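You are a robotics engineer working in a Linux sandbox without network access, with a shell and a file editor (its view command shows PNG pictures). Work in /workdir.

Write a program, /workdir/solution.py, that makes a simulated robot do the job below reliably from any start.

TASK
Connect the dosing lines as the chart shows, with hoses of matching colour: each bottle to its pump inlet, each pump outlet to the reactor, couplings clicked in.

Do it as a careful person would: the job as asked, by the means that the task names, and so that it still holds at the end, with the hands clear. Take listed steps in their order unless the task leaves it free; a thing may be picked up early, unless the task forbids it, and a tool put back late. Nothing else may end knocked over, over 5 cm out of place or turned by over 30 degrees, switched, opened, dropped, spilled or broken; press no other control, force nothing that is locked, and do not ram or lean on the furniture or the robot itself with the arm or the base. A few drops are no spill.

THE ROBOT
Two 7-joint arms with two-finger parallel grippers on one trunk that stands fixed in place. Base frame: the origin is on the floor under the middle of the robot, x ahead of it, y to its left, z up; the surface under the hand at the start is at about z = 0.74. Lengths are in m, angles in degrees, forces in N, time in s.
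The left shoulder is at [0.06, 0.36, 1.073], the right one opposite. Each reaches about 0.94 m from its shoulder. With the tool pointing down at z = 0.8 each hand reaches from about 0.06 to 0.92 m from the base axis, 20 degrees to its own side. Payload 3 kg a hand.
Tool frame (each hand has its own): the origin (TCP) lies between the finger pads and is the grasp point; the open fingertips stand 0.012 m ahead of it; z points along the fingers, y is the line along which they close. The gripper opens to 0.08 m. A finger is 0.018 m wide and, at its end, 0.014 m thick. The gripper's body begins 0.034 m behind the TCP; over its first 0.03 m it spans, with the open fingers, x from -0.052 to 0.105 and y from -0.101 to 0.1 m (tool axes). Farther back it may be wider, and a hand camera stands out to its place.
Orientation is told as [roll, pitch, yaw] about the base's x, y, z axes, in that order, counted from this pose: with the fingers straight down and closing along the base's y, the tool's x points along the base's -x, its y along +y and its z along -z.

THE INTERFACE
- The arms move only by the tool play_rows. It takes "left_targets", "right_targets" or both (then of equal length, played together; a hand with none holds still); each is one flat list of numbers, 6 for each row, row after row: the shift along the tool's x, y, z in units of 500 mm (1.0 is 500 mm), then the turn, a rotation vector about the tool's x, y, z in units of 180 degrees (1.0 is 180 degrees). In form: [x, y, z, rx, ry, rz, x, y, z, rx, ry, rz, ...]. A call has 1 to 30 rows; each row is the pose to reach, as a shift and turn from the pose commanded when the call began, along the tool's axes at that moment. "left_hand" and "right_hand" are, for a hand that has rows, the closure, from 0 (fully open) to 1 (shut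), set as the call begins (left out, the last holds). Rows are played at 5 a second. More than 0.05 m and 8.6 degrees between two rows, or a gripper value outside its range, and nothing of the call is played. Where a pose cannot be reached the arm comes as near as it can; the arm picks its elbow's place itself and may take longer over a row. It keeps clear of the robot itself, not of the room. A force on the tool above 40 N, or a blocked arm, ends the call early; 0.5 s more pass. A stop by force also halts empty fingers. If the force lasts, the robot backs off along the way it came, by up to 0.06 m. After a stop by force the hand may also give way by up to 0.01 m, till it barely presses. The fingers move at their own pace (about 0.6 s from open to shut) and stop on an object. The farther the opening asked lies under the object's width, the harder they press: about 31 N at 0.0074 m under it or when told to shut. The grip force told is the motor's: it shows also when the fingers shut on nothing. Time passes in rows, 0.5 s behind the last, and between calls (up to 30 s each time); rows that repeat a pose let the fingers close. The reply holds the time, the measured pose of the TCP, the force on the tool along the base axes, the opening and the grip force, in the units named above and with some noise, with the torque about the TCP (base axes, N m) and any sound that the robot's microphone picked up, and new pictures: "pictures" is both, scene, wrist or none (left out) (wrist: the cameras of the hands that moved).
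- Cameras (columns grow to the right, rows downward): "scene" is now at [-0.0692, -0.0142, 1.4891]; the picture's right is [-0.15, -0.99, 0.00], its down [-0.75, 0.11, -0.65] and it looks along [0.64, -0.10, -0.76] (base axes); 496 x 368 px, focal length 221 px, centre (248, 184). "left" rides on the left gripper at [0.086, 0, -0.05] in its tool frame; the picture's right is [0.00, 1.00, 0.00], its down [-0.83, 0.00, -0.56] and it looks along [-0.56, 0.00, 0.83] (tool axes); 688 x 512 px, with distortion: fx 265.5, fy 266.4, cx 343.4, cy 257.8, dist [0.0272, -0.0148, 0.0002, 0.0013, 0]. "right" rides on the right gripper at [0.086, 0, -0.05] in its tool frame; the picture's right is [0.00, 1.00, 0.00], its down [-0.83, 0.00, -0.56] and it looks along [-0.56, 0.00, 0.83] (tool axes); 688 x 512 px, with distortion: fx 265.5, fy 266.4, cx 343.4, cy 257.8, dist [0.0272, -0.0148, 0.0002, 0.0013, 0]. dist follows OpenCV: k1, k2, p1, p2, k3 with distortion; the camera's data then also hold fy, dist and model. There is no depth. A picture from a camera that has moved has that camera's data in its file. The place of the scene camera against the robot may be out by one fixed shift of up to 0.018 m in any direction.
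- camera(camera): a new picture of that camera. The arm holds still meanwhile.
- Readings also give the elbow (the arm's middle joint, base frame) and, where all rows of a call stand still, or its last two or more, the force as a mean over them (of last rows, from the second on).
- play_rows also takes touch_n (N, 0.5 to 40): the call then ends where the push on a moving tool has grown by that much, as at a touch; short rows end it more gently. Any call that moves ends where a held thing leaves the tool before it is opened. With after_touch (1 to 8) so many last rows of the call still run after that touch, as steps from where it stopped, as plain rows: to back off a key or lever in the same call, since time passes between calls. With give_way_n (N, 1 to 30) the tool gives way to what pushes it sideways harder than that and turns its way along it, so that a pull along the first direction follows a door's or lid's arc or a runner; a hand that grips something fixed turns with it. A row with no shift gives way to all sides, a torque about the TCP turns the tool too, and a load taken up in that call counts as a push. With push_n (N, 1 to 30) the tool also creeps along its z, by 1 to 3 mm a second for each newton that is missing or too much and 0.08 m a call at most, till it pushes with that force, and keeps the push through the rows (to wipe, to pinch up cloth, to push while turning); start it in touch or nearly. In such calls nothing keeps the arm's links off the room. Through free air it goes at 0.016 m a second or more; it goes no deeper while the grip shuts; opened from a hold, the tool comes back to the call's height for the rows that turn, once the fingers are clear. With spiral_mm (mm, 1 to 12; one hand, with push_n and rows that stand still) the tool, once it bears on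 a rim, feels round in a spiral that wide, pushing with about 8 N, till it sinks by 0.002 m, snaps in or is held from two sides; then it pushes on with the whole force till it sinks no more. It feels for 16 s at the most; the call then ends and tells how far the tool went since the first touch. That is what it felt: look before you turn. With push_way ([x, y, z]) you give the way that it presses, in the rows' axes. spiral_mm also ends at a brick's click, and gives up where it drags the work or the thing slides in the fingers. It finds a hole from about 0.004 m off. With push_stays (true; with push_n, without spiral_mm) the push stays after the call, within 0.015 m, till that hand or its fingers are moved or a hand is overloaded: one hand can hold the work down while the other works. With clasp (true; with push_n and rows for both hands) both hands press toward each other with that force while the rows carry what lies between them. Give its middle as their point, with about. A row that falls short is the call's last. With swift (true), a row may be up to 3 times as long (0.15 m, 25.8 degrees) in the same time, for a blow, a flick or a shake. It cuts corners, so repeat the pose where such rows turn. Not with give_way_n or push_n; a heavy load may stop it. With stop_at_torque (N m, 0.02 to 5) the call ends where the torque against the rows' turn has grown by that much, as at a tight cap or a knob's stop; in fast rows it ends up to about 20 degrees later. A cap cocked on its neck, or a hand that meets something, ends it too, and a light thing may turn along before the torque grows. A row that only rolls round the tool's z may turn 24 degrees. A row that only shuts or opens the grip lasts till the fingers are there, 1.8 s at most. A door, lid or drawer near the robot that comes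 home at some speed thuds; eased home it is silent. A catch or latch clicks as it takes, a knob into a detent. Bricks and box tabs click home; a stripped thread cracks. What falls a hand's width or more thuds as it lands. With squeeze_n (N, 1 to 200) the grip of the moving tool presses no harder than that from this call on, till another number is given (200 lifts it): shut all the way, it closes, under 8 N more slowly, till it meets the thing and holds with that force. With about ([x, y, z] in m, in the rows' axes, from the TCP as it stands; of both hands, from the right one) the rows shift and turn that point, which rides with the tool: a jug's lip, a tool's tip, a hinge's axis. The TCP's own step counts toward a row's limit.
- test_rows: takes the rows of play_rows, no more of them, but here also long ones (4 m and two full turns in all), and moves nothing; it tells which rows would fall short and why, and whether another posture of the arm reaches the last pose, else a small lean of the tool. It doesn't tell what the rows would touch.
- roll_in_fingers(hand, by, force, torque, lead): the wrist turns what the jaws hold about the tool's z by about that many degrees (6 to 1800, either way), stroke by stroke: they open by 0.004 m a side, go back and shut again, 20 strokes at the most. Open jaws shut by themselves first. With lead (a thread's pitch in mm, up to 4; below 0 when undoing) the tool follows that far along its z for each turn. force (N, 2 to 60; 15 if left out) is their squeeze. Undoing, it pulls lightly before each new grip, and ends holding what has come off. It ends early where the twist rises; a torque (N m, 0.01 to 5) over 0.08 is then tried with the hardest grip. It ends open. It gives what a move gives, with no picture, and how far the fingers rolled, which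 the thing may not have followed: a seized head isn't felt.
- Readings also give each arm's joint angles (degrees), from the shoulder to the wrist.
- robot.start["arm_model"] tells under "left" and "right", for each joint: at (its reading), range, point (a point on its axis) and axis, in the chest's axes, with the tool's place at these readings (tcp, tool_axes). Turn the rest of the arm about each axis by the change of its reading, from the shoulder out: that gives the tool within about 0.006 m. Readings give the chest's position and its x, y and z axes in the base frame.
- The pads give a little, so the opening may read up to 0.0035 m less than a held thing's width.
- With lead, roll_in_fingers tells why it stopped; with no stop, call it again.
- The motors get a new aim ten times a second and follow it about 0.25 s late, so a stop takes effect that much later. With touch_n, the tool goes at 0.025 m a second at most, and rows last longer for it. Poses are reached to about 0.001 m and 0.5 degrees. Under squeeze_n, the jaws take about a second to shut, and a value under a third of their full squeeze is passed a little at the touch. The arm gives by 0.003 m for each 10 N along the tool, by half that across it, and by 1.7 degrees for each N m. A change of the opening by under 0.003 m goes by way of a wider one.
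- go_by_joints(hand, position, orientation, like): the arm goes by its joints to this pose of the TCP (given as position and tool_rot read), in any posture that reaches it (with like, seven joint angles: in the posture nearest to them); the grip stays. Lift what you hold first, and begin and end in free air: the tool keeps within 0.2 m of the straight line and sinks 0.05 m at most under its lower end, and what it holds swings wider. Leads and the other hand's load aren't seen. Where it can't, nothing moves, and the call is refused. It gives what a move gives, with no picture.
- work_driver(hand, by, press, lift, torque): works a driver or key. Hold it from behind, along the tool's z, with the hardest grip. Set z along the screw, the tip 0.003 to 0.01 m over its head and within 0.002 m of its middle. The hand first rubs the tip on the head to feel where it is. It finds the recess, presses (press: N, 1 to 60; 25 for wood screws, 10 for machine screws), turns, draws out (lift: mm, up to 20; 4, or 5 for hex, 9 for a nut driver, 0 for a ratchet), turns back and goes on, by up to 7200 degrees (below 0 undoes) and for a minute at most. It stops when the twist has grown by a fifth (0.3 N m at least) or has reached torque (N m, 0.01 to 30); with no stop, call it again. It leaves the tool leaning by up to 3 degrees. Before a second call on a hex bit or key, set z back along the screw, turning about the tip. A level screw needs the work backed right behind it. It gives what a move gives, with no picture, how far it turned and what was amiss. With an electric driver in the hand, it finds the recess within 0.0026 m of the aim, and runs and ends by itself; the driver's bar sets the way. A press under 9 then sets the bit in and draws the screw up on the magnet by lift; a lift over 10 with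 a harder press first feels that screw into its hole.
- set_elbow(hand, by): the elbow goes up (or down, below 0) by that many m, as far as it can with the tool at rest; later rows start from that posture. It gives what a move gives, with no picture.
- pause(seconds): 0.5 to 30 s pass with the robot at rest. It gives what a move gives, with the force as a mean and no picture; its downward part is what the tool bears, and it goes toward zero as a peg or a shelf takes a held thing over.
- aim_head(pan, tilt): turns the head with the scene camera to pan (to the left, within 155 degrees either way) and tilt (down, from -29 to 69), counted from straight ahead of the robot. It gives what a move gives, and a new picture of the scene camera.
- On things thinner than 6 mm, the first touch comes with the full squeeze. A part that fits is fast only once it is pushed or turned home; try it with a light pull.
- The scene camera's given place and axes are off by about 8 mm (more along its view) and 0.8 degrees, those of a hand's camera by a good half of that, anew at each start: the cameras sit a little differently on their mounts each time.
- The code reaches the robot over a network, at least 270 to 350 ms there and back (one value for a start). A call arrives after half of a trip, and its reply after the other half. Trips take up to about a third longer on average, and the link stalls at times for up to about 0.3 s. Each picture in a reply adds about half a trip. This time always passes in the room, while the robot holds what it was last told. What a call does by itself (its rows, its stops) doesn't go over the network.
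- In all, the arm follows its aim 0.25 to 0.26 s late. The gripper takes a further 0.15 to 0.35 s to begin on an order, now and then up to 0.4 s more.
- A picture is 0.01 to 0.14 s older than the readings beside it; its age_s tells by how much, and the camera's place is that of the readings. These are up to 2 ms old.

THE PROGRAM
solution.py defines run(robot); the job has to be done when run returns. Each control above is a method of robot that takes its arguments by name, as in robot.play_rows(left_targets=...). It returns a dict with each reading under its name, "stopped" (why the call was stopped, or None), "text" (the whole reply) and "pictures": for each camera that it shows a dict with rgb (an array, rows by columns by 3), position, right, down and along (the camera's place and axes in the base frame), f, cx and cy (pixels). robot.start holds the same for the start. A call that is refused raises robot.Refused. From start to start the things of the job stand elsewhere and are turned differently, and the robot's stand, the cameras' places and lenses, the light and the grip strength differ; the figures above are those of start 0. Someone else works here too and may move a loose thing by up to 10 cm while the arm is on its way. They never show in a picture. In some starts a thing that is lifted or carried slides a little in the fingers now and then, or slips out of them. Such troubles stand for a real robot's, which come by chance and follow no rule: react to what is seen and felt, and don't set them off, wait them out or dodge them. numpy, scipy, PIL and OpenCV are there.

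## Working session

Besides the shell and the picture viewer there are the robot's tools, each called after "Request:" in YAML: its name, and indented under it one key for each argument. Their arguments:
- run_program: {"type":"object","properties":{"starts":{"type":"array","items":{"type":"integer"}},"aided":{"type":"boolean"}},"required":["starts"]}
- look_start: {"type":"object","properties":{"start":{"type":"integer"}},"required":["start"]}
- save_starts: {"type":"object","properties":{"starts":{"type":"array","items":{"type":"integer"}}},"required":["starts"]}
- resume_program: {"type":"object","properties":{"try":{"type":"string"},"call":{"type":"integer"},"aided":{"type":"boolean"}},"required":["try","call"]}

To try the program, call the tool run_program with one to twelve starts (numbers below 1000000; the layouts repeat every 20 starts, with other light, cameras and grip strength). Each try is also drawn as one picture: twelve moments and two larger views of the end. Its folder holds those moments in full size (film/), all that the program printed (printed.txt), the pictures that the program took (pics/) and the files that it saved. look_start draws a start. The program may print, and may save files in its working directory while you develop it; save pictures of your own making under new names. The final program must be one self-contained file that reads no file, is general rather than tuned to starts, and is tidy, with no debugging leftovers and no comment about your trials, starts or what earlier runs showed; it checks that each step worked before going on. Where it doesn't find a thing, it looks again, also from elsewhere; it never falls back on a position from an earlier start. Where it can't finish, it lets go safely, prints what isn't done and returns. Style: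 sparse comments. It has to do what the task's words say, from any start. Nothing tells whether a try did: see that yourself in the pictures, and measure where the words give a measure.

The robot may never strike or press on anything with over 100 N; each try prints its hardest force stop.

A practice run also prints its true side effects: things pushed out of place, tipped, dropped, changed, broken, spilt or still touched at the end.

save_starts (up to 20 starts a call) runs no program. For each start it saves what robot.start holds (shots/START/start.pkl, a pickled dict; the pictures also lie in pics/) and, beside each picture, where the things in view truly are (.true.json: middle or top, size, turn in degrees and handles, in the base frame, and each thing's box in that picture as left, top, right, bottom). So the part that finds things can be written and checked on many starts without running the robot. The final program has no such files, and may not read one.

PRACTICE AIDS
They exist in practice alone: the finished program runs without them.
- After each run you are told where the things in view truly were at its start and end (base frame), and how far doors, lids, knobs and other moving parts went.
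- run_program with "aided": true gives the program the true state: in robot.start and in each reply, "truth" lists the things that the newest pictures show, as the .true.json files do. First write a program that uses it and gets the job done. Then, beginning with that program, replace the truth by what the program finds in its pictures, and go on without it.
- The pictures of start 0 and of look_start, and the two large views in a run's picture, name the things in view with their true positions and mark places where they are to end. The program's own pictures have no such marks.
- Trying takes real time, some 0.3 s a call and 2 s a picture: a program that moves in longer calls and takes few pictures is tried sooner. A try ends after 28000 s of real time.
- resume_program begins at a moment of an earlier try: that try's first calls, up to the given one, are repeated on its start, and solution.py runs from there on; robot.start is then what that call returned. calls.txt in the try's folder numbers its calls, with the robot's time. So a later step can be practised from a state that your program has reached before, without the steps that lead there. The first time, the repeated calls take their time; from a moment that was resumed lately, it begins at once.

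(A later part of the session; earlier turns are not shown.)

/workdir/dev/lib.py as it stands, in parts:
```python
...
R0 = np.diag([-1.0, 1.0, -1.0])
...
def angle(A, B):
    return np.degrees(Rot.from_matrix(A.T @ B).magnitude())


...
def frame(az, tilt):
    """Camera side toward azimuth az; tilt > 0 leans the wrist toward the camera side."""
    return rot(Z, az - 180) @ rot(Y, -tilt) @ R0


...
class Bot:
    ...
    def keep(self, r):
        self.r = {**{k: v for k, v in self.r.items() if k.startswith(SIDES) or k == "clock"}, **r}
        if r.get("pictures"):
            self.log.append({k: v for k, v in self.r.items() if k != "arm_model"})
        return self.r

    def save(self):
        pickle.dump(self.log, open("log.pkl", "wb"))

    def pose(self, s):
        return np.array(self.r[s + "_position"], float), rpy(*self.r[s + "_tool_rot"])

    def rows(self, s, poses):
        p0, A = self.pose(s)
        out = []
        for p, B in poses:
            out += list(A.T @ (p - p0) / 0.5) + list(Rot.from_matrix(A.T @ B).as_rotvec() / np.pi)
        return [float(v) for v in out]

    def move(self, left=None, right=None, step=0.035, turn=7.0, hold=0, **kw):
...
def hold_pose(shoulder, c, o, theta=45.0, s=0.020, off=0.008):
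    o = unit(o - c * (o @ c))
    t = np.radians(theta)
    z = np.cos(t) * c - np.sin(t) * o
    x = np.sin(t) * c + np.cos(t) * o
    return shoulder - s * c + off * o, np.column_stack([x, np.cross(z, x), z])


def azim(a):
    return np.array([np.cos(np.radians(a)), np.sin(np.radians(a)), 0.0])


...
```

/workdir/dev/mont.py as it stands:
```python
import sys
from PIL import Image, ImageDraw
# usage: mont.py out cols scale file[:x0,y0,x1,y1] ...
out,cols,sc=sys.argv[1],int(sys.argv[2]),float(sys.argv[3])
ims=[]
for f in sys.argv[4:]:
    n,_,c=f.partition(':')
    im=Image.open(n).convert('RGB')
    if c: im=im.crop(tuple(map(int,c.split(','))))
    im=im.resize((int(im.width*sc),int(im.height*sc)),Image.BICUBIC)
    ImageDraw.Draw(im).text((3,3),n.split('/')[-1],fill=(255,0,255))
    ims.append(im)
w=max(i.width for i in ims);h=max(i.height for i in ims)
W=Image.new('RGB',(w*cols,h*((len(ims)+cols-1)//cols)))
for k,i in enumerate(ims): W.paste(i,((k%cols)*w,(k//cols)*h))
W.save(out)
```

Request:
resume_program:
  try: "runs/011_start0"
  call: 58
  aided: true

```text
start 0: the program ran to its end; ended at 402 s after 100 calls; force stops 0; side effects: none; picture: runs/012_start0/film.png
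truly, at the start (base frame, m): red hose middle [0.404, 0.118, 0.75]; red coupling middle [0.411, 0.297, 0.754], turned 132.0 degrees; red coupling middle [0.396, -0.062, 0.754], turned 130.0 degrees; yellow hose middle [0.451, 0.116, 0.75]; yellow coupling middle [0.458, 0.295, 0.754], turned 132.0 degrees; yellow coupling middle [0.443, -0.064, 0.754], turned 130.0 degrees; blue hose middle [0.498, 0.114, 0.75]; blue coupling middle [0.505, 0.294, 0.754], turned 132.0 degrees; blue coupling middle [0.49, -0.066, 0.754], turned 130.0 degrees; yellow hose middle [0.402, -0.371, 0.75]; yellow coupling middle [0.407, -0.191, 0.754], turned 133.0 degrees; yellow coupling middle [0.396, -0.551, 0.754], turned 131.0 degrees; blue hose middle [0.449, -0.372, 0.75]; blue coupling middle [0.454, -0.192, 0.754], turned 133.0 degrees; blue coupling middle [0.443, -0.552, 0.754], turned 131.0 degrees; red hose middle [0.496, -0.374, 0.75]
truly, at the end (base frame, m): red hose middle [0.404, 0.118, 0.75]; red coupling middle [0.411, 0.297, 0.754], turned 134.0 degrees; red coupling middle [0.396, -0.062, 0.754], turned 131.0 degrees; yellow hose middle [0.702, -0.033, 0.949]; yellow coupling middle [0.705, 0.029, 0.86], turned -92.0 degrees; yellow coupling middle [0.649, -0.092, 0.859], turned -150.0 degrees; blue hose middle [0.662, -0.017, 0.943]; blue coupling middle [0.581, 0.027, 0.86], turned -120.0 degrees; blue coupling middle [0.703, -0.091, 0.859], turned -148.0 degrees; yellow hose middle [0.68, -0.228, 0.949]; yellow coupling middle [0.651, -0.182, 0.859], turned -35.0 degrees; yellow coupling middle [0.649, -0.26, 0.859], turned -37.0 degrees; blue hose middle [0.709, -0.266, 0.917]; blue coupling middle [0.705, -0.181, 0.859], turned -22.0 degrees; blue coupling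 middle [0.62, -0.309, 0.859], turned -52.0 degrees; red hose middle [0.497, -0.373, 0.75]
 measured one [  27.   48.  -39.   88.   57.   97. -153.] snap [-0.0001, 0.0001, -0.0086]
off 306.1 right [0.6835, -0.3075, 0.9311] F [-0.1, 0.1, 0.5] 0.032 None [  20.   49.  -38.   77.   54.  105. -150.] None None
tube 321.4 left [0.455, 0.2104, 0.7594] F [-0.1, -0.4, 0.6] 0.0051 None [  93.   50.  -59.  142.   82.   42. -125.] None None
shown 329.2 left [0.4589, 0.1241, 1.2997] F [-0.1, 1.2, 0.4] 0.0051 None [ 125.   41. -125.   99.   34.  105.  -94.] None None
   coupling [0.453, 0.051, 1.048] 1 expected [0.46 0.05 1.05]
   coupling [0.452, 0.05, 1.048] 1 expected [0.46 0.05 1.05]
   coupling [0.452, 0.05, 1.048] 0 expected [0.46 0.05 1.05]
taken 335.3 right [0.45, 0.0427, 1.0671] F [0.3, 0.0, 0.2] 0.015 None [ 62.  -8. -15. 138.  66.  20. -86.] None None
shown 347.1 right [0.4586, -0.1376, 1.3112] F [0.9, 0.2, 0.3] 0.015 None [ 42. -34. -19. 127.  29.  61. -65.] None None
   coupling [0.463, -0.056, 1.053] 3 expected [ 0.46 -0.05  1.05]
   coupling [0.463, -0.056, 1.053] 3 expected [ 0.46 -0.05  1.05]
   coupling [0.462, -0.057, 1.05] 3 expected [ 0.46 -0.05  1.05]
taken 353.2 left [0.4596, -0.0482, 1.0712] F [-0.4, -0.2, 1.1] 0.0152 None [ 134.   51. -104.  134.  100.   67.  -92.] None None
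carried 359.9 right [0.6163, -0.1074, 0.9394] F [-0.3, 0.2, 0.3] 0.0149 None [  8.  20.  20. 138.  16. -23. -18.] None None
carried 359.9 left [0.6994, 0.0893, 0.9822] F [-0.1, -0.2, 0.0] 0.0152 None [  65.   47.  -66.  100.   93.   80. -115.] None None
over 362.9 right [0.6425, -0.095, 0.8989] F [-0.8, -0.4, -0.6] 0.0149 None [ 12.  29.  17. 131.  17. -25. -20.] None None
pushed 367.2 right [0.6419, -0.0952, 0.8779] F [0.3, -0.6, 1.4] 0.0149 stopped in row 5 (right hand): it sank and bears again, or is held from two sides; the commanded pose is now the measured one [ 12.  32.  17. 130.  16. -28. -20.] snap [-0.0002, -0.0001, -0.0086]
off 371.7 right [0.597, -0.1163, 0.9279] F [-0.3, -0.2, -0.2] 0.0318 None [  8.  20.  20. 142.  14. -27. -16.] None None
over 377.0 left [0.7037, 0.039, 0.9025] F [-0.1, -0.1, -1.0] 0.0152 None [  63.   55.  -58.   96.   99.   75. -116.] None None
pushed 392.8 left [0.707, 0.0389, 0.8801] F [-1.0, 0.8, 1.9] 0.015 stopped in row 5 (left hand): it sank and bears again, or is held from two sides; the commanded pose is now the measured one [  59.   56.  -54.   94.   99.   74. -118.] snap [0.0028, -0.0005, -0.0073]
off 397.1 left [0.7023, 0.0886, 0.9304] F [0.6, -0.7, 0.5] 0.0319 None [  60.   49.  -59.   99.   94.   78. -119.] None None
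```

```bash
cd /workdir; sed 's/stopped in row 5.*measured one/SANK/' runs/012_start0/printed.txt | cut -c1-220
```

```text
tube 138.6 right [0.4459, -0.4663, 0.7588] F [-0.1, -0.3, -0.7] 0.0047 None [   8.   22.  -15.  151.   37.   10. -132.] None None
shown 147.8 right [0.46, -0.1251, 1.3005] F [0.7, -0.1, 0.2] 0.0047 None [ 34. -15.  -3. 101.  -1.  94. -64.] None None
   coupling [0.454, -0.051, 1.05] 0 expected [ 0.46 -0.05  1.05]
   coupling [0.454, -0.051, 1.05] 0 expected [ 0.46 -0.05  1.05]
   coupling [0.454, -0.052, 1.049] 0 expected [ 0.46 -0.05  1.05]
taken 154.5 left [0.4518, -0.0438, 1.0682] F [0.2, -0.4, -0.5] 0.015 None [ 47.  -7.  -1. 137.  68.  21. -87.] None None
shown 166.1 left [0.4581, 0.1395, 1.3102] F [0.4, 0.0, 0.6] 0.0147 None [ 32. -32. -12. 126.  35.  64. -69.] None None
   coupling [0.47, 0.049, 1.051] 1 expected [0.46 0.05 1.05]
   coupling [0.47, 0.049, 1.051] 1 expected [0.46 0.05 1.05]
   coupling [0.471, 0.051, 1.049] 2 expected [0.46 0.05 1.05]
taken 172.2 right [0.4681, 0.0406, 1.0689] F [0.0, -0.2, 0.2] 0.0154 None [ 60.  -6. -15. 136.  66.  22. -87.] None None
carried 180.7 left [0.6679, -0.1656, 0.9401] F [-0.6, -0.8, 1.0] 0.0148 None [ 64.  46. -29.  93. -12.   5.  42.] None None
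carried 180.7 right [0.615, -0.3682, 0.9793] F [0.4, 0.3, -0.1] 0.0154 None [  36.   21.  -54.  118.   63.   77. -134.] None None
over 183.6 left [0.6973, -0.1779, 0.8981] F [0.4, -0.4, -0.5] 0.0148 None [ 59.  55. -26.  82. -11.   5.  42.] None None
pushed 187.8 left [0.6968, -0.1783, 0.8784] F [-0.8, 0.5, 0.6] 0.0148 SANK [ 61.  58. -28.  81. -10.   4.  44.] snap [-0.0004, -0.0002, -0.0086]
off 192.1 left [0.6504, -0.1609, 0.9276] F [0.5, 0.1, -0.2] 0.0319 None [ 70.  46. -34.  97. -12.   1.  45.] None None
over 197.5 right [0.6189, -0.3185, 0.9006] F [0.4, 0.9, 0.4] 0.0154 None [  36.   29.  -47.  120.   73.   73. -139.] None None
pushed 215.2 right [0.618, -0.3211, 0.8762] F [1.9, 1.4, 0.7] 0.0147 SANK [  32.   31.  -43.  120.   76.   71. -142.] snap [-0.0014, -0.0017, -0.0092]
off 219.5 right [0.6132, -0.3715, 0.9262] F [-0.6, 0.3, -0.3] 0.0316 None [  30.   25.  -47.  120.   68.   75. -139.] None None
tube 237.1 right [0.3972, -0.4652, 0.7582] F [-0.2, 0.4, 0.0] 0.0049 None [   0.   19.   -7.  158.   42.    4. -137.] None None
shown 246.2 right [0.4595, -0.1252, 1.3] F [0.2, -0.3, 0.2] 0.0049 None [ 33. -15.  -2. 102.  -0.  94. -64.] None None
   coupling [0.453, -0.053, 1.049] 1 expected [ 0.46 -0.05  1.05]
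   coupling [0.453, -0.052, 1.05] 1 expected [ 0.46 -0.05  1.05]
   coupling [0.453, -0.052, 1.049] 1 expected [ 0.46 -0.05  1.05]
taken 252.8 left [0.4511, -0.0445, 1.0683] F [-0.7, -0.5, -0.5] 0.0149 None [123. -36. -83. 141. -37.   9. -10.] None None
shown 264.3 left [0.4586, 0.1387, 1.3104] F [-0.1, 0.2, -0.9] 0.0149 None [ 97. -65. -49. 127. -27.  60. -24.] None None
   coupling [0.462, 0.058, 1.052] 3 expected [0.46 0.05 1.05]
   coupling [0.462, 0.058, 1.052] 3 expected [0.46 0.05 1.05]
   coupling [0.462, 0.061, 1.049] 3 expected [0.46 0.05 1.05]
taken 270.4 right [0.4593, 0.051, 1.0712] F [0.4, -0.6, -0.1] 0.0152 None [ 60.  -6. -13. 136.  65.  21. -86.] None None
carried 279.7 left [0.6171, -0.1618, 0.9396] F [-0.4, 0.6, -0.2] 0.0147 None [ 86.  50. -43.  96.  74.   7. -35.] None None
carried 279.7 right [0.6834, -0.3068, 0.9824] F [0.5, 0.0, -0.7] 0.0152 None [  24.   46.  -45.   78.   56.  108. -148.] None None
over 282.5 left [0.645, -0.1778, 0.8994] F [0.3, 0.0, 0.4] 0.0147 None [ 80.  58. -40.  87.  74.   8. -34.] None None
pushed 287.6 left [0.6442, -0.1778, 0.8774] F [-0.8, -0.3, 1.3] 0.0149 SANK [ 77.  59. -35.  85.  77.   4. -38.] snap [-0.0002, 0.0, -0.0064]
off 291.7 left [0.6007, -0.1526, 0.927] F [-1.9, 0.1, -0.1] 0.0317 None [ 81.  46. -35.  99.  79.   0. -44.] None None
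over 296.9 right [0.6546, -0.266, 0.9024] F [1.1, -0.6, -0.3] 0.0152 None [  31.   46.  -43.   90.   58.   98. -152.] None None
pushed 301.7 right [0.6552, -0.267, 0.8812] F [-0.4, -0.3, 1.3] 0.0152 SANK [  27.   48.  -39.   88.   57.   97. -153.] snap [-0.0001, 0.0001, -0.0086]
off 306.1 right [0.6835, -0.3075, 0.9311] F [-0.1, 0.1, 0.5] 0.032 None [  20.   49.  -38.   77.   54.  105. -150.] None None
tube 321.4 left [0.455, 0.2104, 0.7594] F [-0.1, -0.4, 0.6] 0.0051 None [  93.   50.  -59.  142.   82.   42. -125.] None None
shown 329.2 left [0.4589, 0.1241, 1.2997] F [-0.1, 1.2, 0.4] 0.0051 None [ 125.   41. -125.   99.   34.  105.  -94.] None None
   coupling [0.453, 0.051, 1.048] 1 expected [0.46 0.05 1.05]
   coupling [0.452, 0.05, 1.048] 1 expected [0.46 0.05 1.05]
   coupling [0.452, 0.05, 1.048] 0 expected [0.46 0.05 1.05]
taken 335.3 right [0.45, 0.0427, 1.0671] F [0.3, 0.0, 0.2] 0.015 None [ 62.  -8. -15. 138.  66.  20. -86.] None None
shown 347.1 right [0.4586, -0.1376, 1.3112] F [0.9, 0.2, 0.3] 0.015 None [ 42. -34. -19. 127.  29.  61. -65.] None None
   coupling [0.463, -0.056, 1.053] 3 expected [ 0.46 -0.05  1.05]
   coupling [0.463, -0.056, 1.053] 3 expected [ 0.46 -0.05  1.05]
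   coupling [0.462, -0.057, 1.05] 3 expected [ 0.46 -0.05  1.05]
taken 353.2 left [0.4596, -0.0482, 1.0712] F [-0.4, -0.2, 1.1] 0.0152 None [ 134.   51. -104.  134.  100.   67.  -92.] None None
carried 359.9 right [0.6163, -0.1074, 0.9394] F [-0.3, 0.2, 0.3] 0.0149 None [  8.  20.  20. 138.  16. -23. -18.] None None
carried 359.9 left [0.6994, 0.0893, 0.9822] F [-0.1, -0.2, 0.0] 0.0152 None [  65.   47.  -66.  100.   93.   80. -115.] None None
over 362.9 right [0.6425, -0.095, 0.8989] F [-0.8, -0.4, -0.6] 0.0149 None [ 12.  29.  17. 131.  17. -25. -20.] None None
pushed 367.2 right [0.6419, -0.0952, 0.8779] F [0.3, -0.6, 1.4] 0.0149 SANK [ 12.  32.  17. 130.  16. -28. -20.] snap [-0.0002, -0.0001, -0.0086]
off 371.7 right [0.597, -0.1163, 0.9279] F [-0.3, -0.2, -0.2] 0.0318 None [  8.  20.  20. 142.  14. -27. -16.] None None
over 377.0 left [0.7037, 0.039, 0.9025] F [-0.1, -0.1, -1.0] 0.0152 None [  63.   55.  -58.   96.   99.   75. -116.] None None
pushed 392.8 left [0.707, 0.0389, 0.8801] F [-1.0, 0.8, 1.9] 0.015 SANK [  59.   56.  -54.   94.   99.   74. -118.] snap [0.0028, -0.0005, -0.0073]
off 397.1 left [0.7023, 0.0886, 0.9304] F [0.6, -0.7, 0.5] 0.0319 None [  60.   49.  -59.   99.   94.   78. -119.] None None
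```

View /workdir/runs/012_start0/film.png

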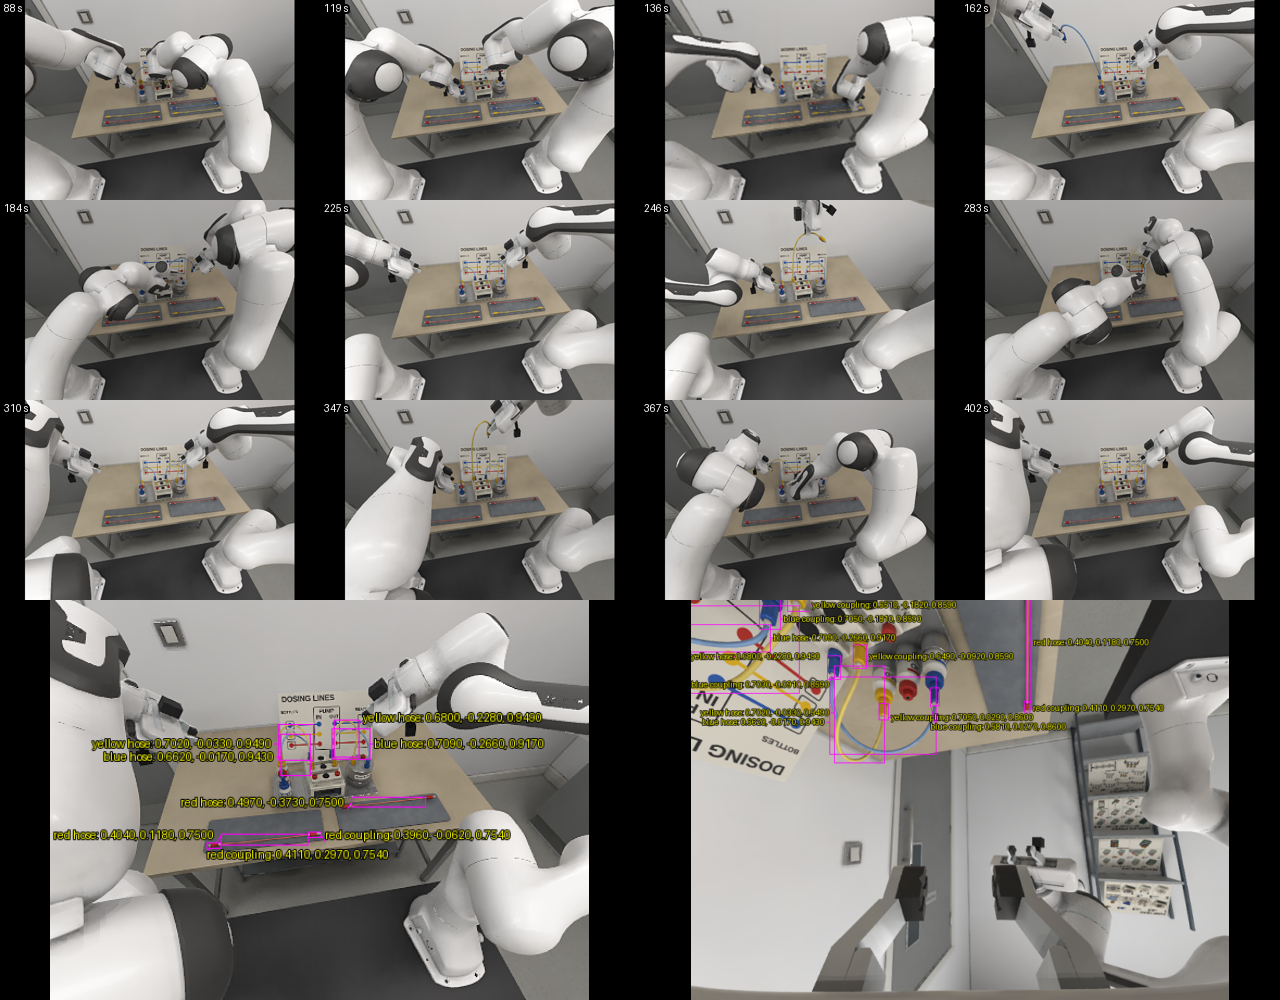

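```bash
cd /workdir
python3 - <<'EOF'
import pickle,numpy as np
from PIL import Image
log=pickle.load(open('runs/012_start0/log.pkl','rb'))
import os
os.makedirs('dev/x',exist_ok=True)
for i,r in enumerate(log):
    print(i,r['clock'],list(r.get('pictures',{})),end=' | ')
    for c,p in r['pictures'].items(): Image.fromarray(p['rgb']).save('dev/x/%03d_%s.png'%(i,c))
EOF
```

```text
0 118.7 ['scene', 'left'] | 1 127.4 ['scene', 'right', 'left'] | 2 127.4 ['scene'] | 3 133.9 ['right', 'left'] | 4 147.8 ['scene'] | 5 147.8 ['left'] | 6 150.3 ['left'] | 7 152.2 ['left'] | 8 154.5 ['left'] | 9 162.1 ['scene'] | 10 166.1 ['scene'] | 11 166.1 ['right'] | 12 168.1 ['right'] | 13 169.9 ['right'] | 14 172.2 ['right'] | 15 180.7 ['scene', 'right', 'left'] | 16 183.6 ['scene', 'left'] | 17 187.8 ['scene', 'left'] | 18 192.1 ['left'] | 19 197.5 ['scene', 'right'] | 20 215.2 ['scene', 'right'] | 21 219.5 ['right'] | 22 224.7 ['scene', 'right', 'left'] | 23 224.7 ['scene'] | 24 231.9 ['right', 'left'] | 25 246.2 ['scene'] | 26 246.2 ['left'] | 27 248.8 ['left'] | 28 250.6 ['left'] | 29 252.8 ['left'] | 30 260.3 ['scene'] | 31 264.3 ['scene'] | 32 264.3 ['right'] | 33 266.3 ['right'] | 34 268.2 ['right'] | 35 270.4 ['right'] | 36 279.7 ['scene', 'right', 'left'] | 37 282.5 ['scene', 'left'] | 38 287.6 ['scene', 'left'] | 39 291.7 ['left'] | 40 296.9 ['scene', 'right'] | 41 301.7 ['scene', 'right'] | 42 306.1 ['right'] | 43 310.3 ['scene', 'right', 'left'] | 44 310.3 ['scene'] | 45 316.7 ['right', 'left'] | 46 329.2 ['scene'] | 47 329.2 ['right'] | 48 331.2 ['right'] | 49 333.1 ['right'] | 50 335.3 ['right'] | 51 343.0 ['scene'] | 52 347.1 ['scene'] | 53 347.1 ['left'] | 54 349.1 ['left'] | 55 350.9 ['left'] | 56 353.2 ['left'] | 57 359.9 ['scene', 'right', 'left'] | 58 362.9 ['scene',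 'right'] | 59 367.2 ['scene', 'right'] | 60 371.7 ['right'] | 61 377.0 ['scene', 'left'] | 62 392.8 ['scene', 'left'] | 63 397.1 ['left'] | 64 401.0 ['scene', 'right', 'left'] | 
```

```bash
cd /workdir/dev/x; python3 ../mont.py ../a.png 3 0.75 016_left.png 017_left.png 019_right.png 037_left.png 038_left.png 040_right.png 058_right.png 059_right.png 061_left.png 036_right.png 057_left.png 064_left.png
```

```text
(no output)
```

View /workdir/dev/a.png

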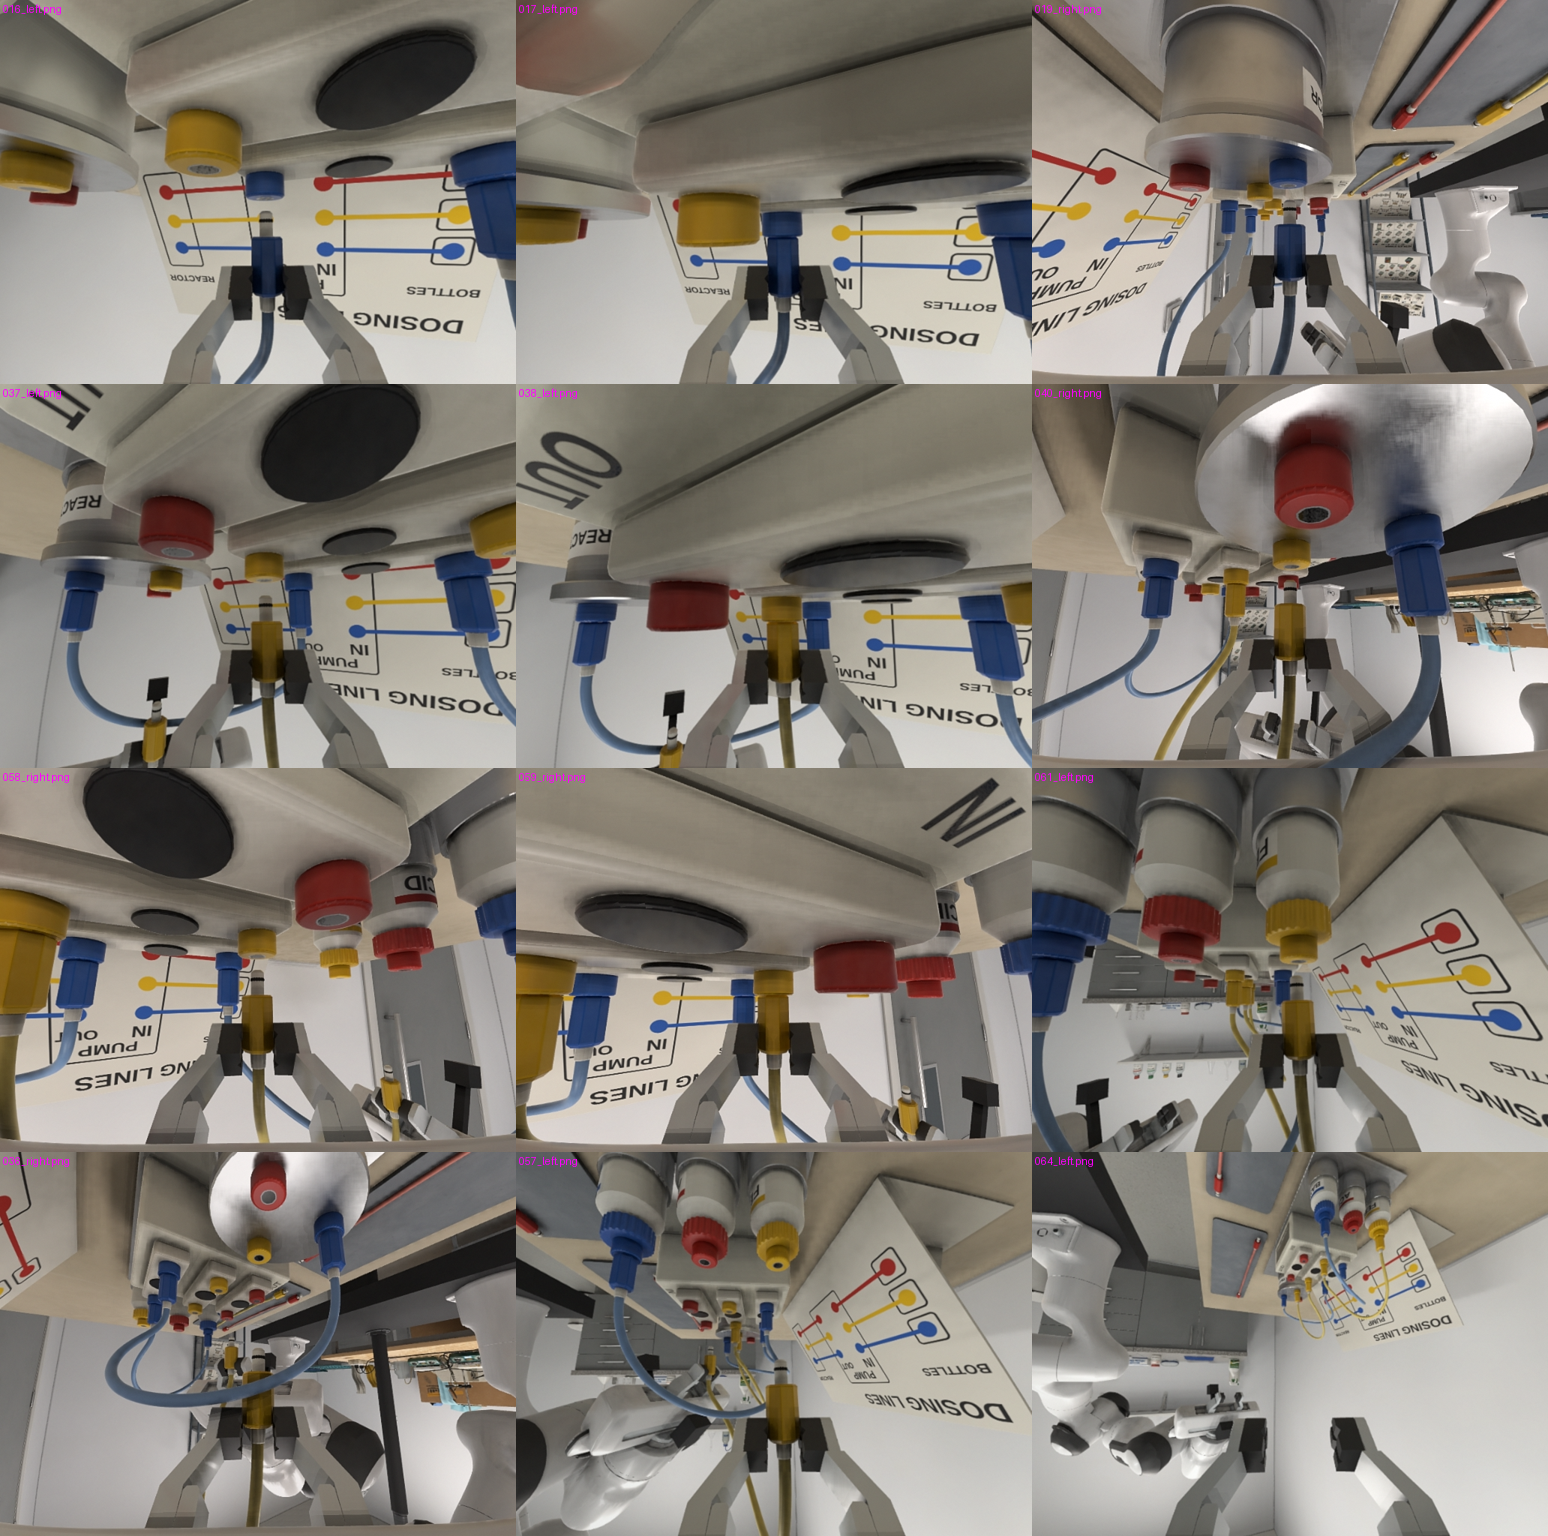

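```bash
cd /workdir; ls -la --time-style=full-iso runs/012_start0 | head; ls -la --time-style=full-iso dev/e9.py; python3 - <<'EOF'
import pickle,numpy as np,json,glob
for i in range(20):
    s=pickle.load(open('shots/%d/start.pkl'%i,'rb'))
    t=json.load(open(glob.glob('shots/%d/pics/*scene.true.json'%i)[0]))
    t=t if isinstance(t,list) else t.get('things',t)
    zs=sorted({k['centre'][2] for k in t})
    hs=[k for k in t if 'hose' in k['name']]
    print(i,s['chest position'],np.round(s['left_position'],2),np.round(s['right_position'],2),s['left_tool_rot'],zs,np.round(s['left_joint angles']), [np.round(k['centre'][:2],2).tolist() for k in hs][::2])
EOF
```

```text
total 83788
drwxr-xr-x  4 agent agent     4096 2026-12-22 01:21:21.908960046 +0000 .
drwxr-xr-x 13 agent agent     4096 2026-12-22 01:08:40.872927947 +0000 ..
-rw-r--r--  1 agent agent     3213 1970-01-01 00:00:00.000000000 +0000 calls.txt
drwxr-xr-x  2 agent agent     4096 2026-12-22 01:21:21.872960045 +0000 film
-rw-r--r--  1 agent agent  1329015 1970-01-01 00:00:00.000000000 +0000 film.png
-rw-r--r--  1 agent agent 84418356 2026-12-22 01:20:55.680958940 +0000 log.pkl
drwxr-xr-x  2 agent agent    12288 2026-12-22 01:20:55.553880330 +0000 pics
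-rw-r--r--  1 agent agent     6837 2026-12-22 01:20:49.936958698 +0000 printed.txt
-rw-r--r--  1 agent agent    10379 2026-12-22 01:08:40.878816230 +0000 solution.py
-rw-r--r-- 1 agent agent 5611 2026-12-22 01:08:24.188927243 +0000 dev/e9.py
0 [-0.0, -0.0001, 1.0729] [0.52 0.14 1.03] [ 0.53 -0.25  1.12] [0.0, 0.0, 0.0] [0.75, 0.754] [ 20.  -4.   5. 129.   0.  55.  26.] [[0.4, 0.12], [0.5, 0.11], [0.45, -0.37]]
1 [0.0001, -0.0001, 1.0729] [0.43 0.39 1.03] [ 0.59 -0.03  1.05] [0.0, 0.0, 0.0] [0.75, 0.754] [ -6. -30.   2. 154.   1.  56.  -5.] [[0.29, 0.28], [0.38, 0.28], [0.36, -0.22]]
2 [-0.0, -0.0, 1.0729] [0.57 0.27 1.05] [ 0.62 -0.14  1.05] [0.0, 0.0, 0.0] [0.75, 0.754] [  6.  -3.   4. 125.   0.  58.  10.] [[0.3, 0.22], [0.39, 0.21], [0.34, -0.25]]
3 [-0.0, 0.0001, 1.0732] [0.54 0.4  1.05] [ 0.41 -0.04  1.1 ] [0.0, 0.0, 0.0] [0.75, 0.754] [ -7. -10.   2. 134.   0.  56.  -5.] [[0.3, 0.25], [0.4, 0.24], [0.34, -0.23]]
4 [-0.0001, -0.0001, 1.0729] [0.47 0.38 1.07] [ 0.48 -0.08  1.06] [0.0, 0.0, 0.0] [0.75, 0.754] [ -4. -24.   2. 144.   1.  60.  -3.] [[0.29, 0.25], [0.39, 0.25], [0.35, -0.2]]
5 [-0.0002, -0.0001, 1.0733] [0.55 0.27 1.11] [ 0.55 -0.22  1.13] [0.0, 0.0, 0.0] [0.75, 0.754] [  7. -11.   4. 125.   1.  66.  10.] [[0.3, 0.21], [0.39, 0.2], [0.35, -0.29]]
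6 [0.0001, -0.0001, 1.073] [0.62 0.25 1.08] [ 0.52 -0.17  1.11] [0.0, 0.0, 0.0] [0.75, 0.754] [  6.   3.   4. 114.  -0.  64.  11.] [[0.3, 0.2], [0.4, 0.2], [0.34, -0.27]]
7 [0.0, -0.0001, 1.073] [0.61 0.02 1.07] [ 0.42 -0.39  1.1 ] [0.0, 0.0, 0.0] [0.75, 0.754] [27. 17.  5. 95. -2. 68. 33.] [[0.3, 0.06], [0.39, 0.06], [0.34, -0.4]]
8 [0.0002, 0.0001, 1.073] [0.33 0.05 1.13] [ 0.52 -0.43  1.08] [0.0, 0.0, 0.0] [0.75, 0.754] [ 38. -26.   9. 136.   4.  70.  45.] [[0.29, 0.06], [0.38, 0.06], [0.34, -0.42]]
9 [-0.0001, 0.0, 1.0731] [0.55 0.4  1.08] [ 0.51 -0.11  1.07] [0.0, 0.0, 0.0] [0.75, 0.754] [ -4. -10.  -2. 128.  -0.  62.  -5.] [[0.29, 0.25], [0.38, 0.25], [0.35, -0.2]]
10 [-0.0001, -0.0, 1.0731] [0.62 0.12 1.06] [ 0.51 -0.27  1.1 ] [0.0, 0.0, 0.0] [0.75, 0.754] [ 19.  12.   5. 105.  -1.  63.  24.] [[0.3, 0.1], [0.4, 0.1], [0.35, -0.36]]
11 [-0.0, 0.0001, 1.0731] [0.5  0.34 1.13] [ 0.48 -0.07  1.04] [0.0, 0.0, 0.0] [0.75, 0.754] [  1. -21.   1. 132.   0.  68.   2.] [[0.3, 0.28], [0.39, 0.28], [0.32, -0.18]]
12 [0.0002, -0.0, 1.073] [0.56 0.32 1.09] [ 0.57 -0.11  1.1 ] [0.0, 0.0, 0.0] [0.75, 0.754] [  0.  -8.   4. 125.   1.  64.   4.] [[0.3, 0.25], [0.4, 0.25], [0.35, -0.21]]
13 [-0.0, 0.0002, 1.0732] [0.59 0.36 1.1 ] [ 0.63 -0.17  1.12] [0.0, 0.0, 0.0] [0.75, 0.754] [ -0.  -4.  -0. 119.  -0.  65.  -0.] [[0.29, 0.2], [0.39, 0.2], [0.34, -0.28]]
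14 [0.0001, -0.0, 1.0732] [0.41 0.06 1.09] [ 0.57 -0.39  1.06] [0.0, 0.0, 0.0] [0.75, 0.754] [ 32. -16.   9. 132.   3.  63.  39.] [[0.29, 0.1], [0.38, 0.1], [0.34, -0.38]]
15 [0.0002, 0.0, 1.073] [0.6  0.33 1.08] [ 0.62 -0.19  1.04] [0.0, 0.0, 0.0] [0.75, 0.754] [  3.  -2.   0. 119.   0.  63.   4.] [[0.34, 0.2], [0.44, 0.2], [0.4, -0.26]]
16 [-0.0001, -0.0002, 1.0731] [0.54 0.24 1.05] [ 0.5  -0.18  1.04] [0.0, 0.0, 0.0] [0.75, 0.754] [  8.  -9.   6. 131.   1.  57.  14.] [[0.34, 0.16], [0.43, 0.16], [0.4, -0.29]]
17 [-0.0001, 0.0001, 1.0729] [0.53 0.27 1.09] [ 0.48 -0.19  1.12] [0.0, 0.0, 0.0] [0.75, 0.754] [  6. -13.   5. 130.   1.  63.  10.] [[0.4, 0.19], [0.49, 0.18], [0.43, -0.29]]
18 [-0.0001, 0.0001, 1.0728] [0.58 0.38 1.05] [ 0.53 -0.16  1.1 ] [0.0, 0.0, 0.0] [0.75, 0.754] [ -2.  -4.  -0. 126.   0.  58.  -2.] [[0.34, 0.26], [0.44, 0.26], [0.4, -0.2]]
19 [0.0, -0.0001, 1.0729] [0.47 0.33 1.12] [ 0.41 -0.06  1.11] [0.0, 0.0, 0.0] [0.75, 0.754] [  2. -26.   2. 138.   1.  69.   4.] [[0.28, 0.26], [0.38, 0.26], [0.34, -0.22]]
```

```bash
cd /workdir; cat > dev/e10.py <<'EOF'


def run(robot):
    b = Bot(robot)
    s = "right"
    hp = lambda p, az: hold_pose(np.array(p), -Z, azim(az), s=0.025)
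    b.move(left=([0.4, 0.45, 1.15], frame(100, 0)))
    w = hp([0.40, 0.05, 1.05], 255)
    r = robot.go_by_joints(hand=s, position=list(w[0]), orientation=list(Rot.from_matrix(w[1] @ R0.T).as_euler("xyz", degrees=True)), like=[50, -7, -5, 137, 68, 21, -87])
    b.keep(r)
    print(r["text"])
    b.move(right=hp([0.40, -0.13, 1.285], 260))
    print(b.r["right_joint angles"])
    first = True
    for pump in ([0.535, -0.21], [0.535, -0.09], [0.535, 0.025], [0.535, 0.12], [0.535, 0.21], [0.65, -0.14], [0.65, 0.14]):
        for u in (0.054, 0, -0.054):
            P = np.array([pump[0] + u, pump[1] + 0.045, 0.8533])
            row = []
            for phi in (10, 20, 30, 40, 50):
                az = 180 + phi
                path = [hp([0.42, P[1] - 0.03, 1.1], 240), hp(P + 0.2 * Z + 0.02 * azim(az), az), hp(P + 0.06 * Z + 0.03 * azim(az), az), hp(P + 0.02 * Z, az), hp(P, az), hp(P + 0.05 * Z + 0.05 * azim(az), az)]
                r = robot.test_rows(right_targets=b.rows(s, path))
                if first:
                    print(r.keys(), r["text"])
                    first = False
                row.append("%d: %s" % (phi, r["text"][:230].replace("\n", " ")))
            print(pump, u, "\n   " + "\n   ".join(row))
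EOF
cat dev/lib.py dev/e10.py > solution.py
```

```text
(no output)
```

Request:
run_program:
  starts: [7]
  aided: true

```text
start 7: the program ran to its end; ended at 52 s after 108 calls; force stops 0; side effects: none; picture: runs/013_start7/film.png
truly, at the start (base frame, m): red hose middle [0.297, 0.059, 0.75]; red coupling middle [0.302, 0.239, 0.754], turned 133.0 degrees; red coupling middle [0.292, -0.121, 0.754], turned 131.0 degrees; yellow hose middle [0.344, 0.058, 0.75]; yellow coupling middle [0.349, 0.238, 0.754], turned 133.0 degrees; yellow coupling middle [0.339, -0.122, 0.754], turned 131.0 degrees; blue hose middle [0.391, 0.057, 0.75]; blue coupling middle [0.396, 0.237, 0.754], turned 133.0 degrees; blue coupling middle [0.386, -0.123, 0.754], turned 131.0 degrees; yellow hose middle [0.289, -0.398, 0.75]; yellow coupling middle [0.282, -0.218, 0.754], turned 137.0 degrees; yellow coupling middle [0.296, -0.578, 0.754], turned 135.0 degrees; blue hose middle [0.336, -0.396, 0.75]; blue coupling middle [0.329, -0.217, 0.754], turned 137.0 degrees; blue coupling middle [0.343, -0.576, 0.754], turned 135.0 degrees; red hose middle [0.383, -0.395, 0.75]
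truly, at the end (base frame, m): red hose middle [0.297, 0.059, 0.75]; red coupling middle [0.302, 0.239, 0.754], turned 133.0 degrees; red coupling middle [0.292, -0.121, 0.754], turned 131.0 degrees; yellow hose middle [0.344, 0.058, 0.75]; yellow coupling middle [0.349, 0.238, 0.754], turned 133.0 degrees; yellow coupling middle [0.339, -0.122, 0.754], turned 131.0 degrees; blue hose middle [0.391, 0.057, 0.75]; blue coupling middle [0.396, 0.237, 0.754], turned 133.0 degrees; blue coupling middle [0.386, -0.123, 0.754], turned 131.0 degrees; yellow hose middle [0.289, -0.398, 0.75]; yellow coupling middle [0.282, -0.218, 0.754], turned 137.0 degrees; yellow coupling middle [0.296, -0.578, 0.754], turned 135.0 degrees; blue hose middle [0.336, -0.396, 0.75]; blue coupling middle [0.329, -0.217, 0.754], turned 137.0 degrees; blue coupling middle [0.343, -0.576, 0.754], turned 135.0 degrees; red hose middle [0.383, -0.395, 0.75]
0: every row is in reach
[0.535, 0.025] 0.054 
   10: every row is in reach
   20: every row is in reach
   30: every row is in reach
   40: every row is in reach
   50: every row is in reach
[0.535, 0.025] 0 
   10: every row is in reach
   20: every row is in reach
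   30: every row is in reach
   40: every row is in reach
   50: every row is in reach
[0.535, 0.025] -0.054 
   10: every row is in reach
   20: every row is in reach
   30: every row is in reach
   40: every row is in reach
   50: every row is in reach
[0.535, 0.12] 0.054 
   10: every row is in reach
   20: every row is in reach
   30: every row is in reach
   40: every row is in reach
   50: every row is in reach
[0.535, 0.12] 0 
   10: every row is in reach
   20: every row is in reach
   30: every row is in reach
   40: every row is in reach
   50: every row is in reach
[0.535, 0.12] -0.054 
   10: every row is in reach
   20: every row is in reach
   30: every row is in reach
   40: every row is in reach
   50: every row is in reach
[0.535, 0.21] 0.054 
   10: every row is in reach
   20: every row is in reach
   30: every row is in reach
   40: every row is in reach
   50: every row is in reach
[0.535, 0.21] 0 
   10: every row is in reach
   20: every row is in reach
   30: every row is in reach
   40: every row is in reach
   50: every row is in reach
[0.535, 0.21] -0.054 
   10: every row is in reach
   20: every row is in reach
   30: every row is in reach
   40: every row is in reach
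   50: every row is in reach
[0.65, -0.14] 0.054 
   10: every row is in reach
   20: every row is in reach
   30: every row is in reach
   40: every row is in reach
   50: every row is in reach
[0.65, -0.14] 0 
   10: every row is in reach
   20: every row is in reach
   30: every row is in reach
   40: every row is in reach
   50: every row is in reach
[0.65, -0.14] -0.054 
   10: every row is in reach
   20: every row is in reach
   30: every row is in reach
   40: every row is in reach
   50: every row is in reach
[0.65, 0.14] 0.054 
   10: every row is in reach
   20: every row is in reach
   30: every row is in reach
   40: every row is in reach
   50: every row is in reach
[0.65, 0.14] 0 
   10: every row is in reach
   20: every row is in reach
   30: every row is in reach
   40: every row is in reach
   50: every row is in reach
[0.65, 0.14] -0.054 
   10: every row is in reach
   20: every row is in reach
   30: every row is in reach
   40: every row is in reach
   50: every row is in reach
```

```bash
cd /workdir; head -75 runs/013_start7/printed.txt | cut -c1-260; grep -vc "every row" runs/013_start7/printed.txt
```

```text
clock: 6.5
left_position: [0.3985, 0.452, 1.1506]
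left_tool_rot: [-0.1, -0.1, -79.8]
left_contact_force: [1.1, 0.4, -0.5]
left_moment: [-0.02, 0.0, 0.01]
left_finger_gap: 0.08
left_grasp_force: 0.1
left_joint angles: [14.3, -41.8, -23.2, 141.8, -15.4, 78.2, -79.9]
left_elbow: [-0.0821, 0.43, 1.3582]
right_position: [0.3983, 0.0427, 1.0753]
right_tool_rot: [0.2, -45.0, 74.9]
right_contact_force: [0.4, 0.3, 0.1]
right_moment: [-0.02, 0.01, -0.02]
right_finger_gap: 0.0799
right_grasp_force: 0.1
right_joint angles: [49.3, -14.1, 2.6, 144.3, 67.8, 18.1, -83.1]
right_elbow: [0.0615, -0.3557, 1.4002]
chest position: [0.0, 0.0001, 1.073]
chest axes: [[1.0, 0.0001, 0.0], [-0.0001, 1.0, -0.0001], [0.0, 0.0001, 1.0]]
head pan, tilt: [-13.9, 54.8]
[33.7, -43.3, -10.2, 134.8, 32.5, 63.2, -63.7]
dict_keys(['stopped', 'text', 'every row is in reach', 'truth', 'pictures']) every row is in reach
[0.535, -0.21] 0.054 
   10: every row is in reach
   20: every row is in reach
   30: every row is in reach
   40: every row is in reach
   50: every row is in reach
[0.535, -0.21] 0 
   10: every row is in reach
   20: every row is in reach
   30: every row is in reach
   40: every row is in reach
   50: every row is in reach
[0.535, -0.21] -0.054 
   10: every row is in reach
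   20: every row is in reach
   30: every row is in reach
   40: every row is in reach
   50: every row is in reach
[0.535, -0.09] 0.054 
   10: every row is in reach
   20: every row is in reach
   30: every row is in reach
   40: every row is in reach
   50: every row is in reach
[0.535, -0.09] 0 
   10: every row is in reach
   20: every row is in reach
   30: every row is in reach
   40: every row is in reach
   50: every row is in reach
[0.535, -0.09] -0.054 
   10: every row is in reach
   20: every row is in reach
   30: every row is in reach
   40: every row is in reach
   50: every row is in reach
[0.535, 0.025] 0.054 
   10: every row is in reach
   20: every row is in reach
   30: every row is in reach
   40: every row is in reach
   50: every row is in reach
[0.535, 0.025] 0 
   10: every row is in reach
   20: every row is in reach
   30: every row is in reach
   40: every row is in reach
   50: every row is in reach
[0.535, 0.025] -0.054 
   10: every row is in reach
   20: every row is in reach
   30: every row is in reach
   40: every row is in reach
42
```

```bash
cd /workdir; python3 - <<'EOF'
import pickle
L,C,lay=pickle.load(open('dev/layouts.pkl','rb')); print(lay[7][0], lay[13][0])
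EOF
cat > dev/e11.py <<'EOF'


def joints(b, s, pose, like):
    b.keep(b.robot.go_by_joints(hand=s, position=list(pose[0]), orientation=list(Rot.from_matrix(pose[1] @ R0.T).as_euler("xyz", degrees=True)), like=like))


def run(robot):
    b = Bot(robot)
    b.keep(robot.pause(seconds=0.5))
    hp = lambda p, az: hold_pose(np.array(p), -Z, azim(az), s=0.025)
    pump = [0.541, -0.208]
    for s, sg, cases in (("right", -1, ((-0.054, 15), (-0.054, 35), (0.054, 20))), ("left", 1, ((-0.054, 10), (0.054, 20)))):
        m = lambda a: a if sg > 0 else 360 - a
        for u, phi in cases:
            top = hp([0.40, 0.13 * sg, 1.285], m(100))
            joints(b, s, top, [34, -43, -10, 135, 32, 63, -64])
            print(s, u, phi, b.r["clock"], b.r[s + "_joint angles"])
            P = np.array([pump[0] + u, pump[1] - sg * 0.045, 0.8533 + 0.015])
            az = m(180 - phi)
            for g in [hp([0.42, P[1] + sg * 0.03, 1.1], m(120)), hp(P + 0.2 * Z + 0.02 * azim(az), az), hp(P + 0.06 * Z + 0.03 * azim(az), az), hp(P, az), hp(P + 0.05 * Z + 0.05 * azim(az), az), hp(P + 0.22 * Z + 0.1 * azim(az), az)]:
                b.move(**{s: g})
                print("    ", b.r["clock"], np.round(b.r[s + "_joint angles"]), b.r[s + "_elbow"], np.round(np.linalg.norm(b.pose(s)[0] - g[0]), 4), round(angle(b.pose(s)[1], g[1]), 1))
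        joints(b, s, ([0.42, sg * 0.42, 1.15], frame(m(90), 0)), [14, -35, -15, 140, -10, 75, -85])
        print(b.r[s + "_joint angles"])
    s = "right"
    for x in (0.29, 0.335, 0.38):
        for y in (-0.49, -0.40, -0.3):
            print(x, y, [(t, robot.test_rows(right_targets=b.rows(s, [([x, y, 1.0], frame(270, t)), ([x, y, 0.755], frame(270, t))]))["text"][:150]) for t in (-30, 0, 30)])
EOF
cat dev/lib.py dev/e11.py > solution.py
```

```text
[ 0.53963772 -0.20591873  0.45637424] [ 0.53400633 -0.02676206  0.1017656 ]
```

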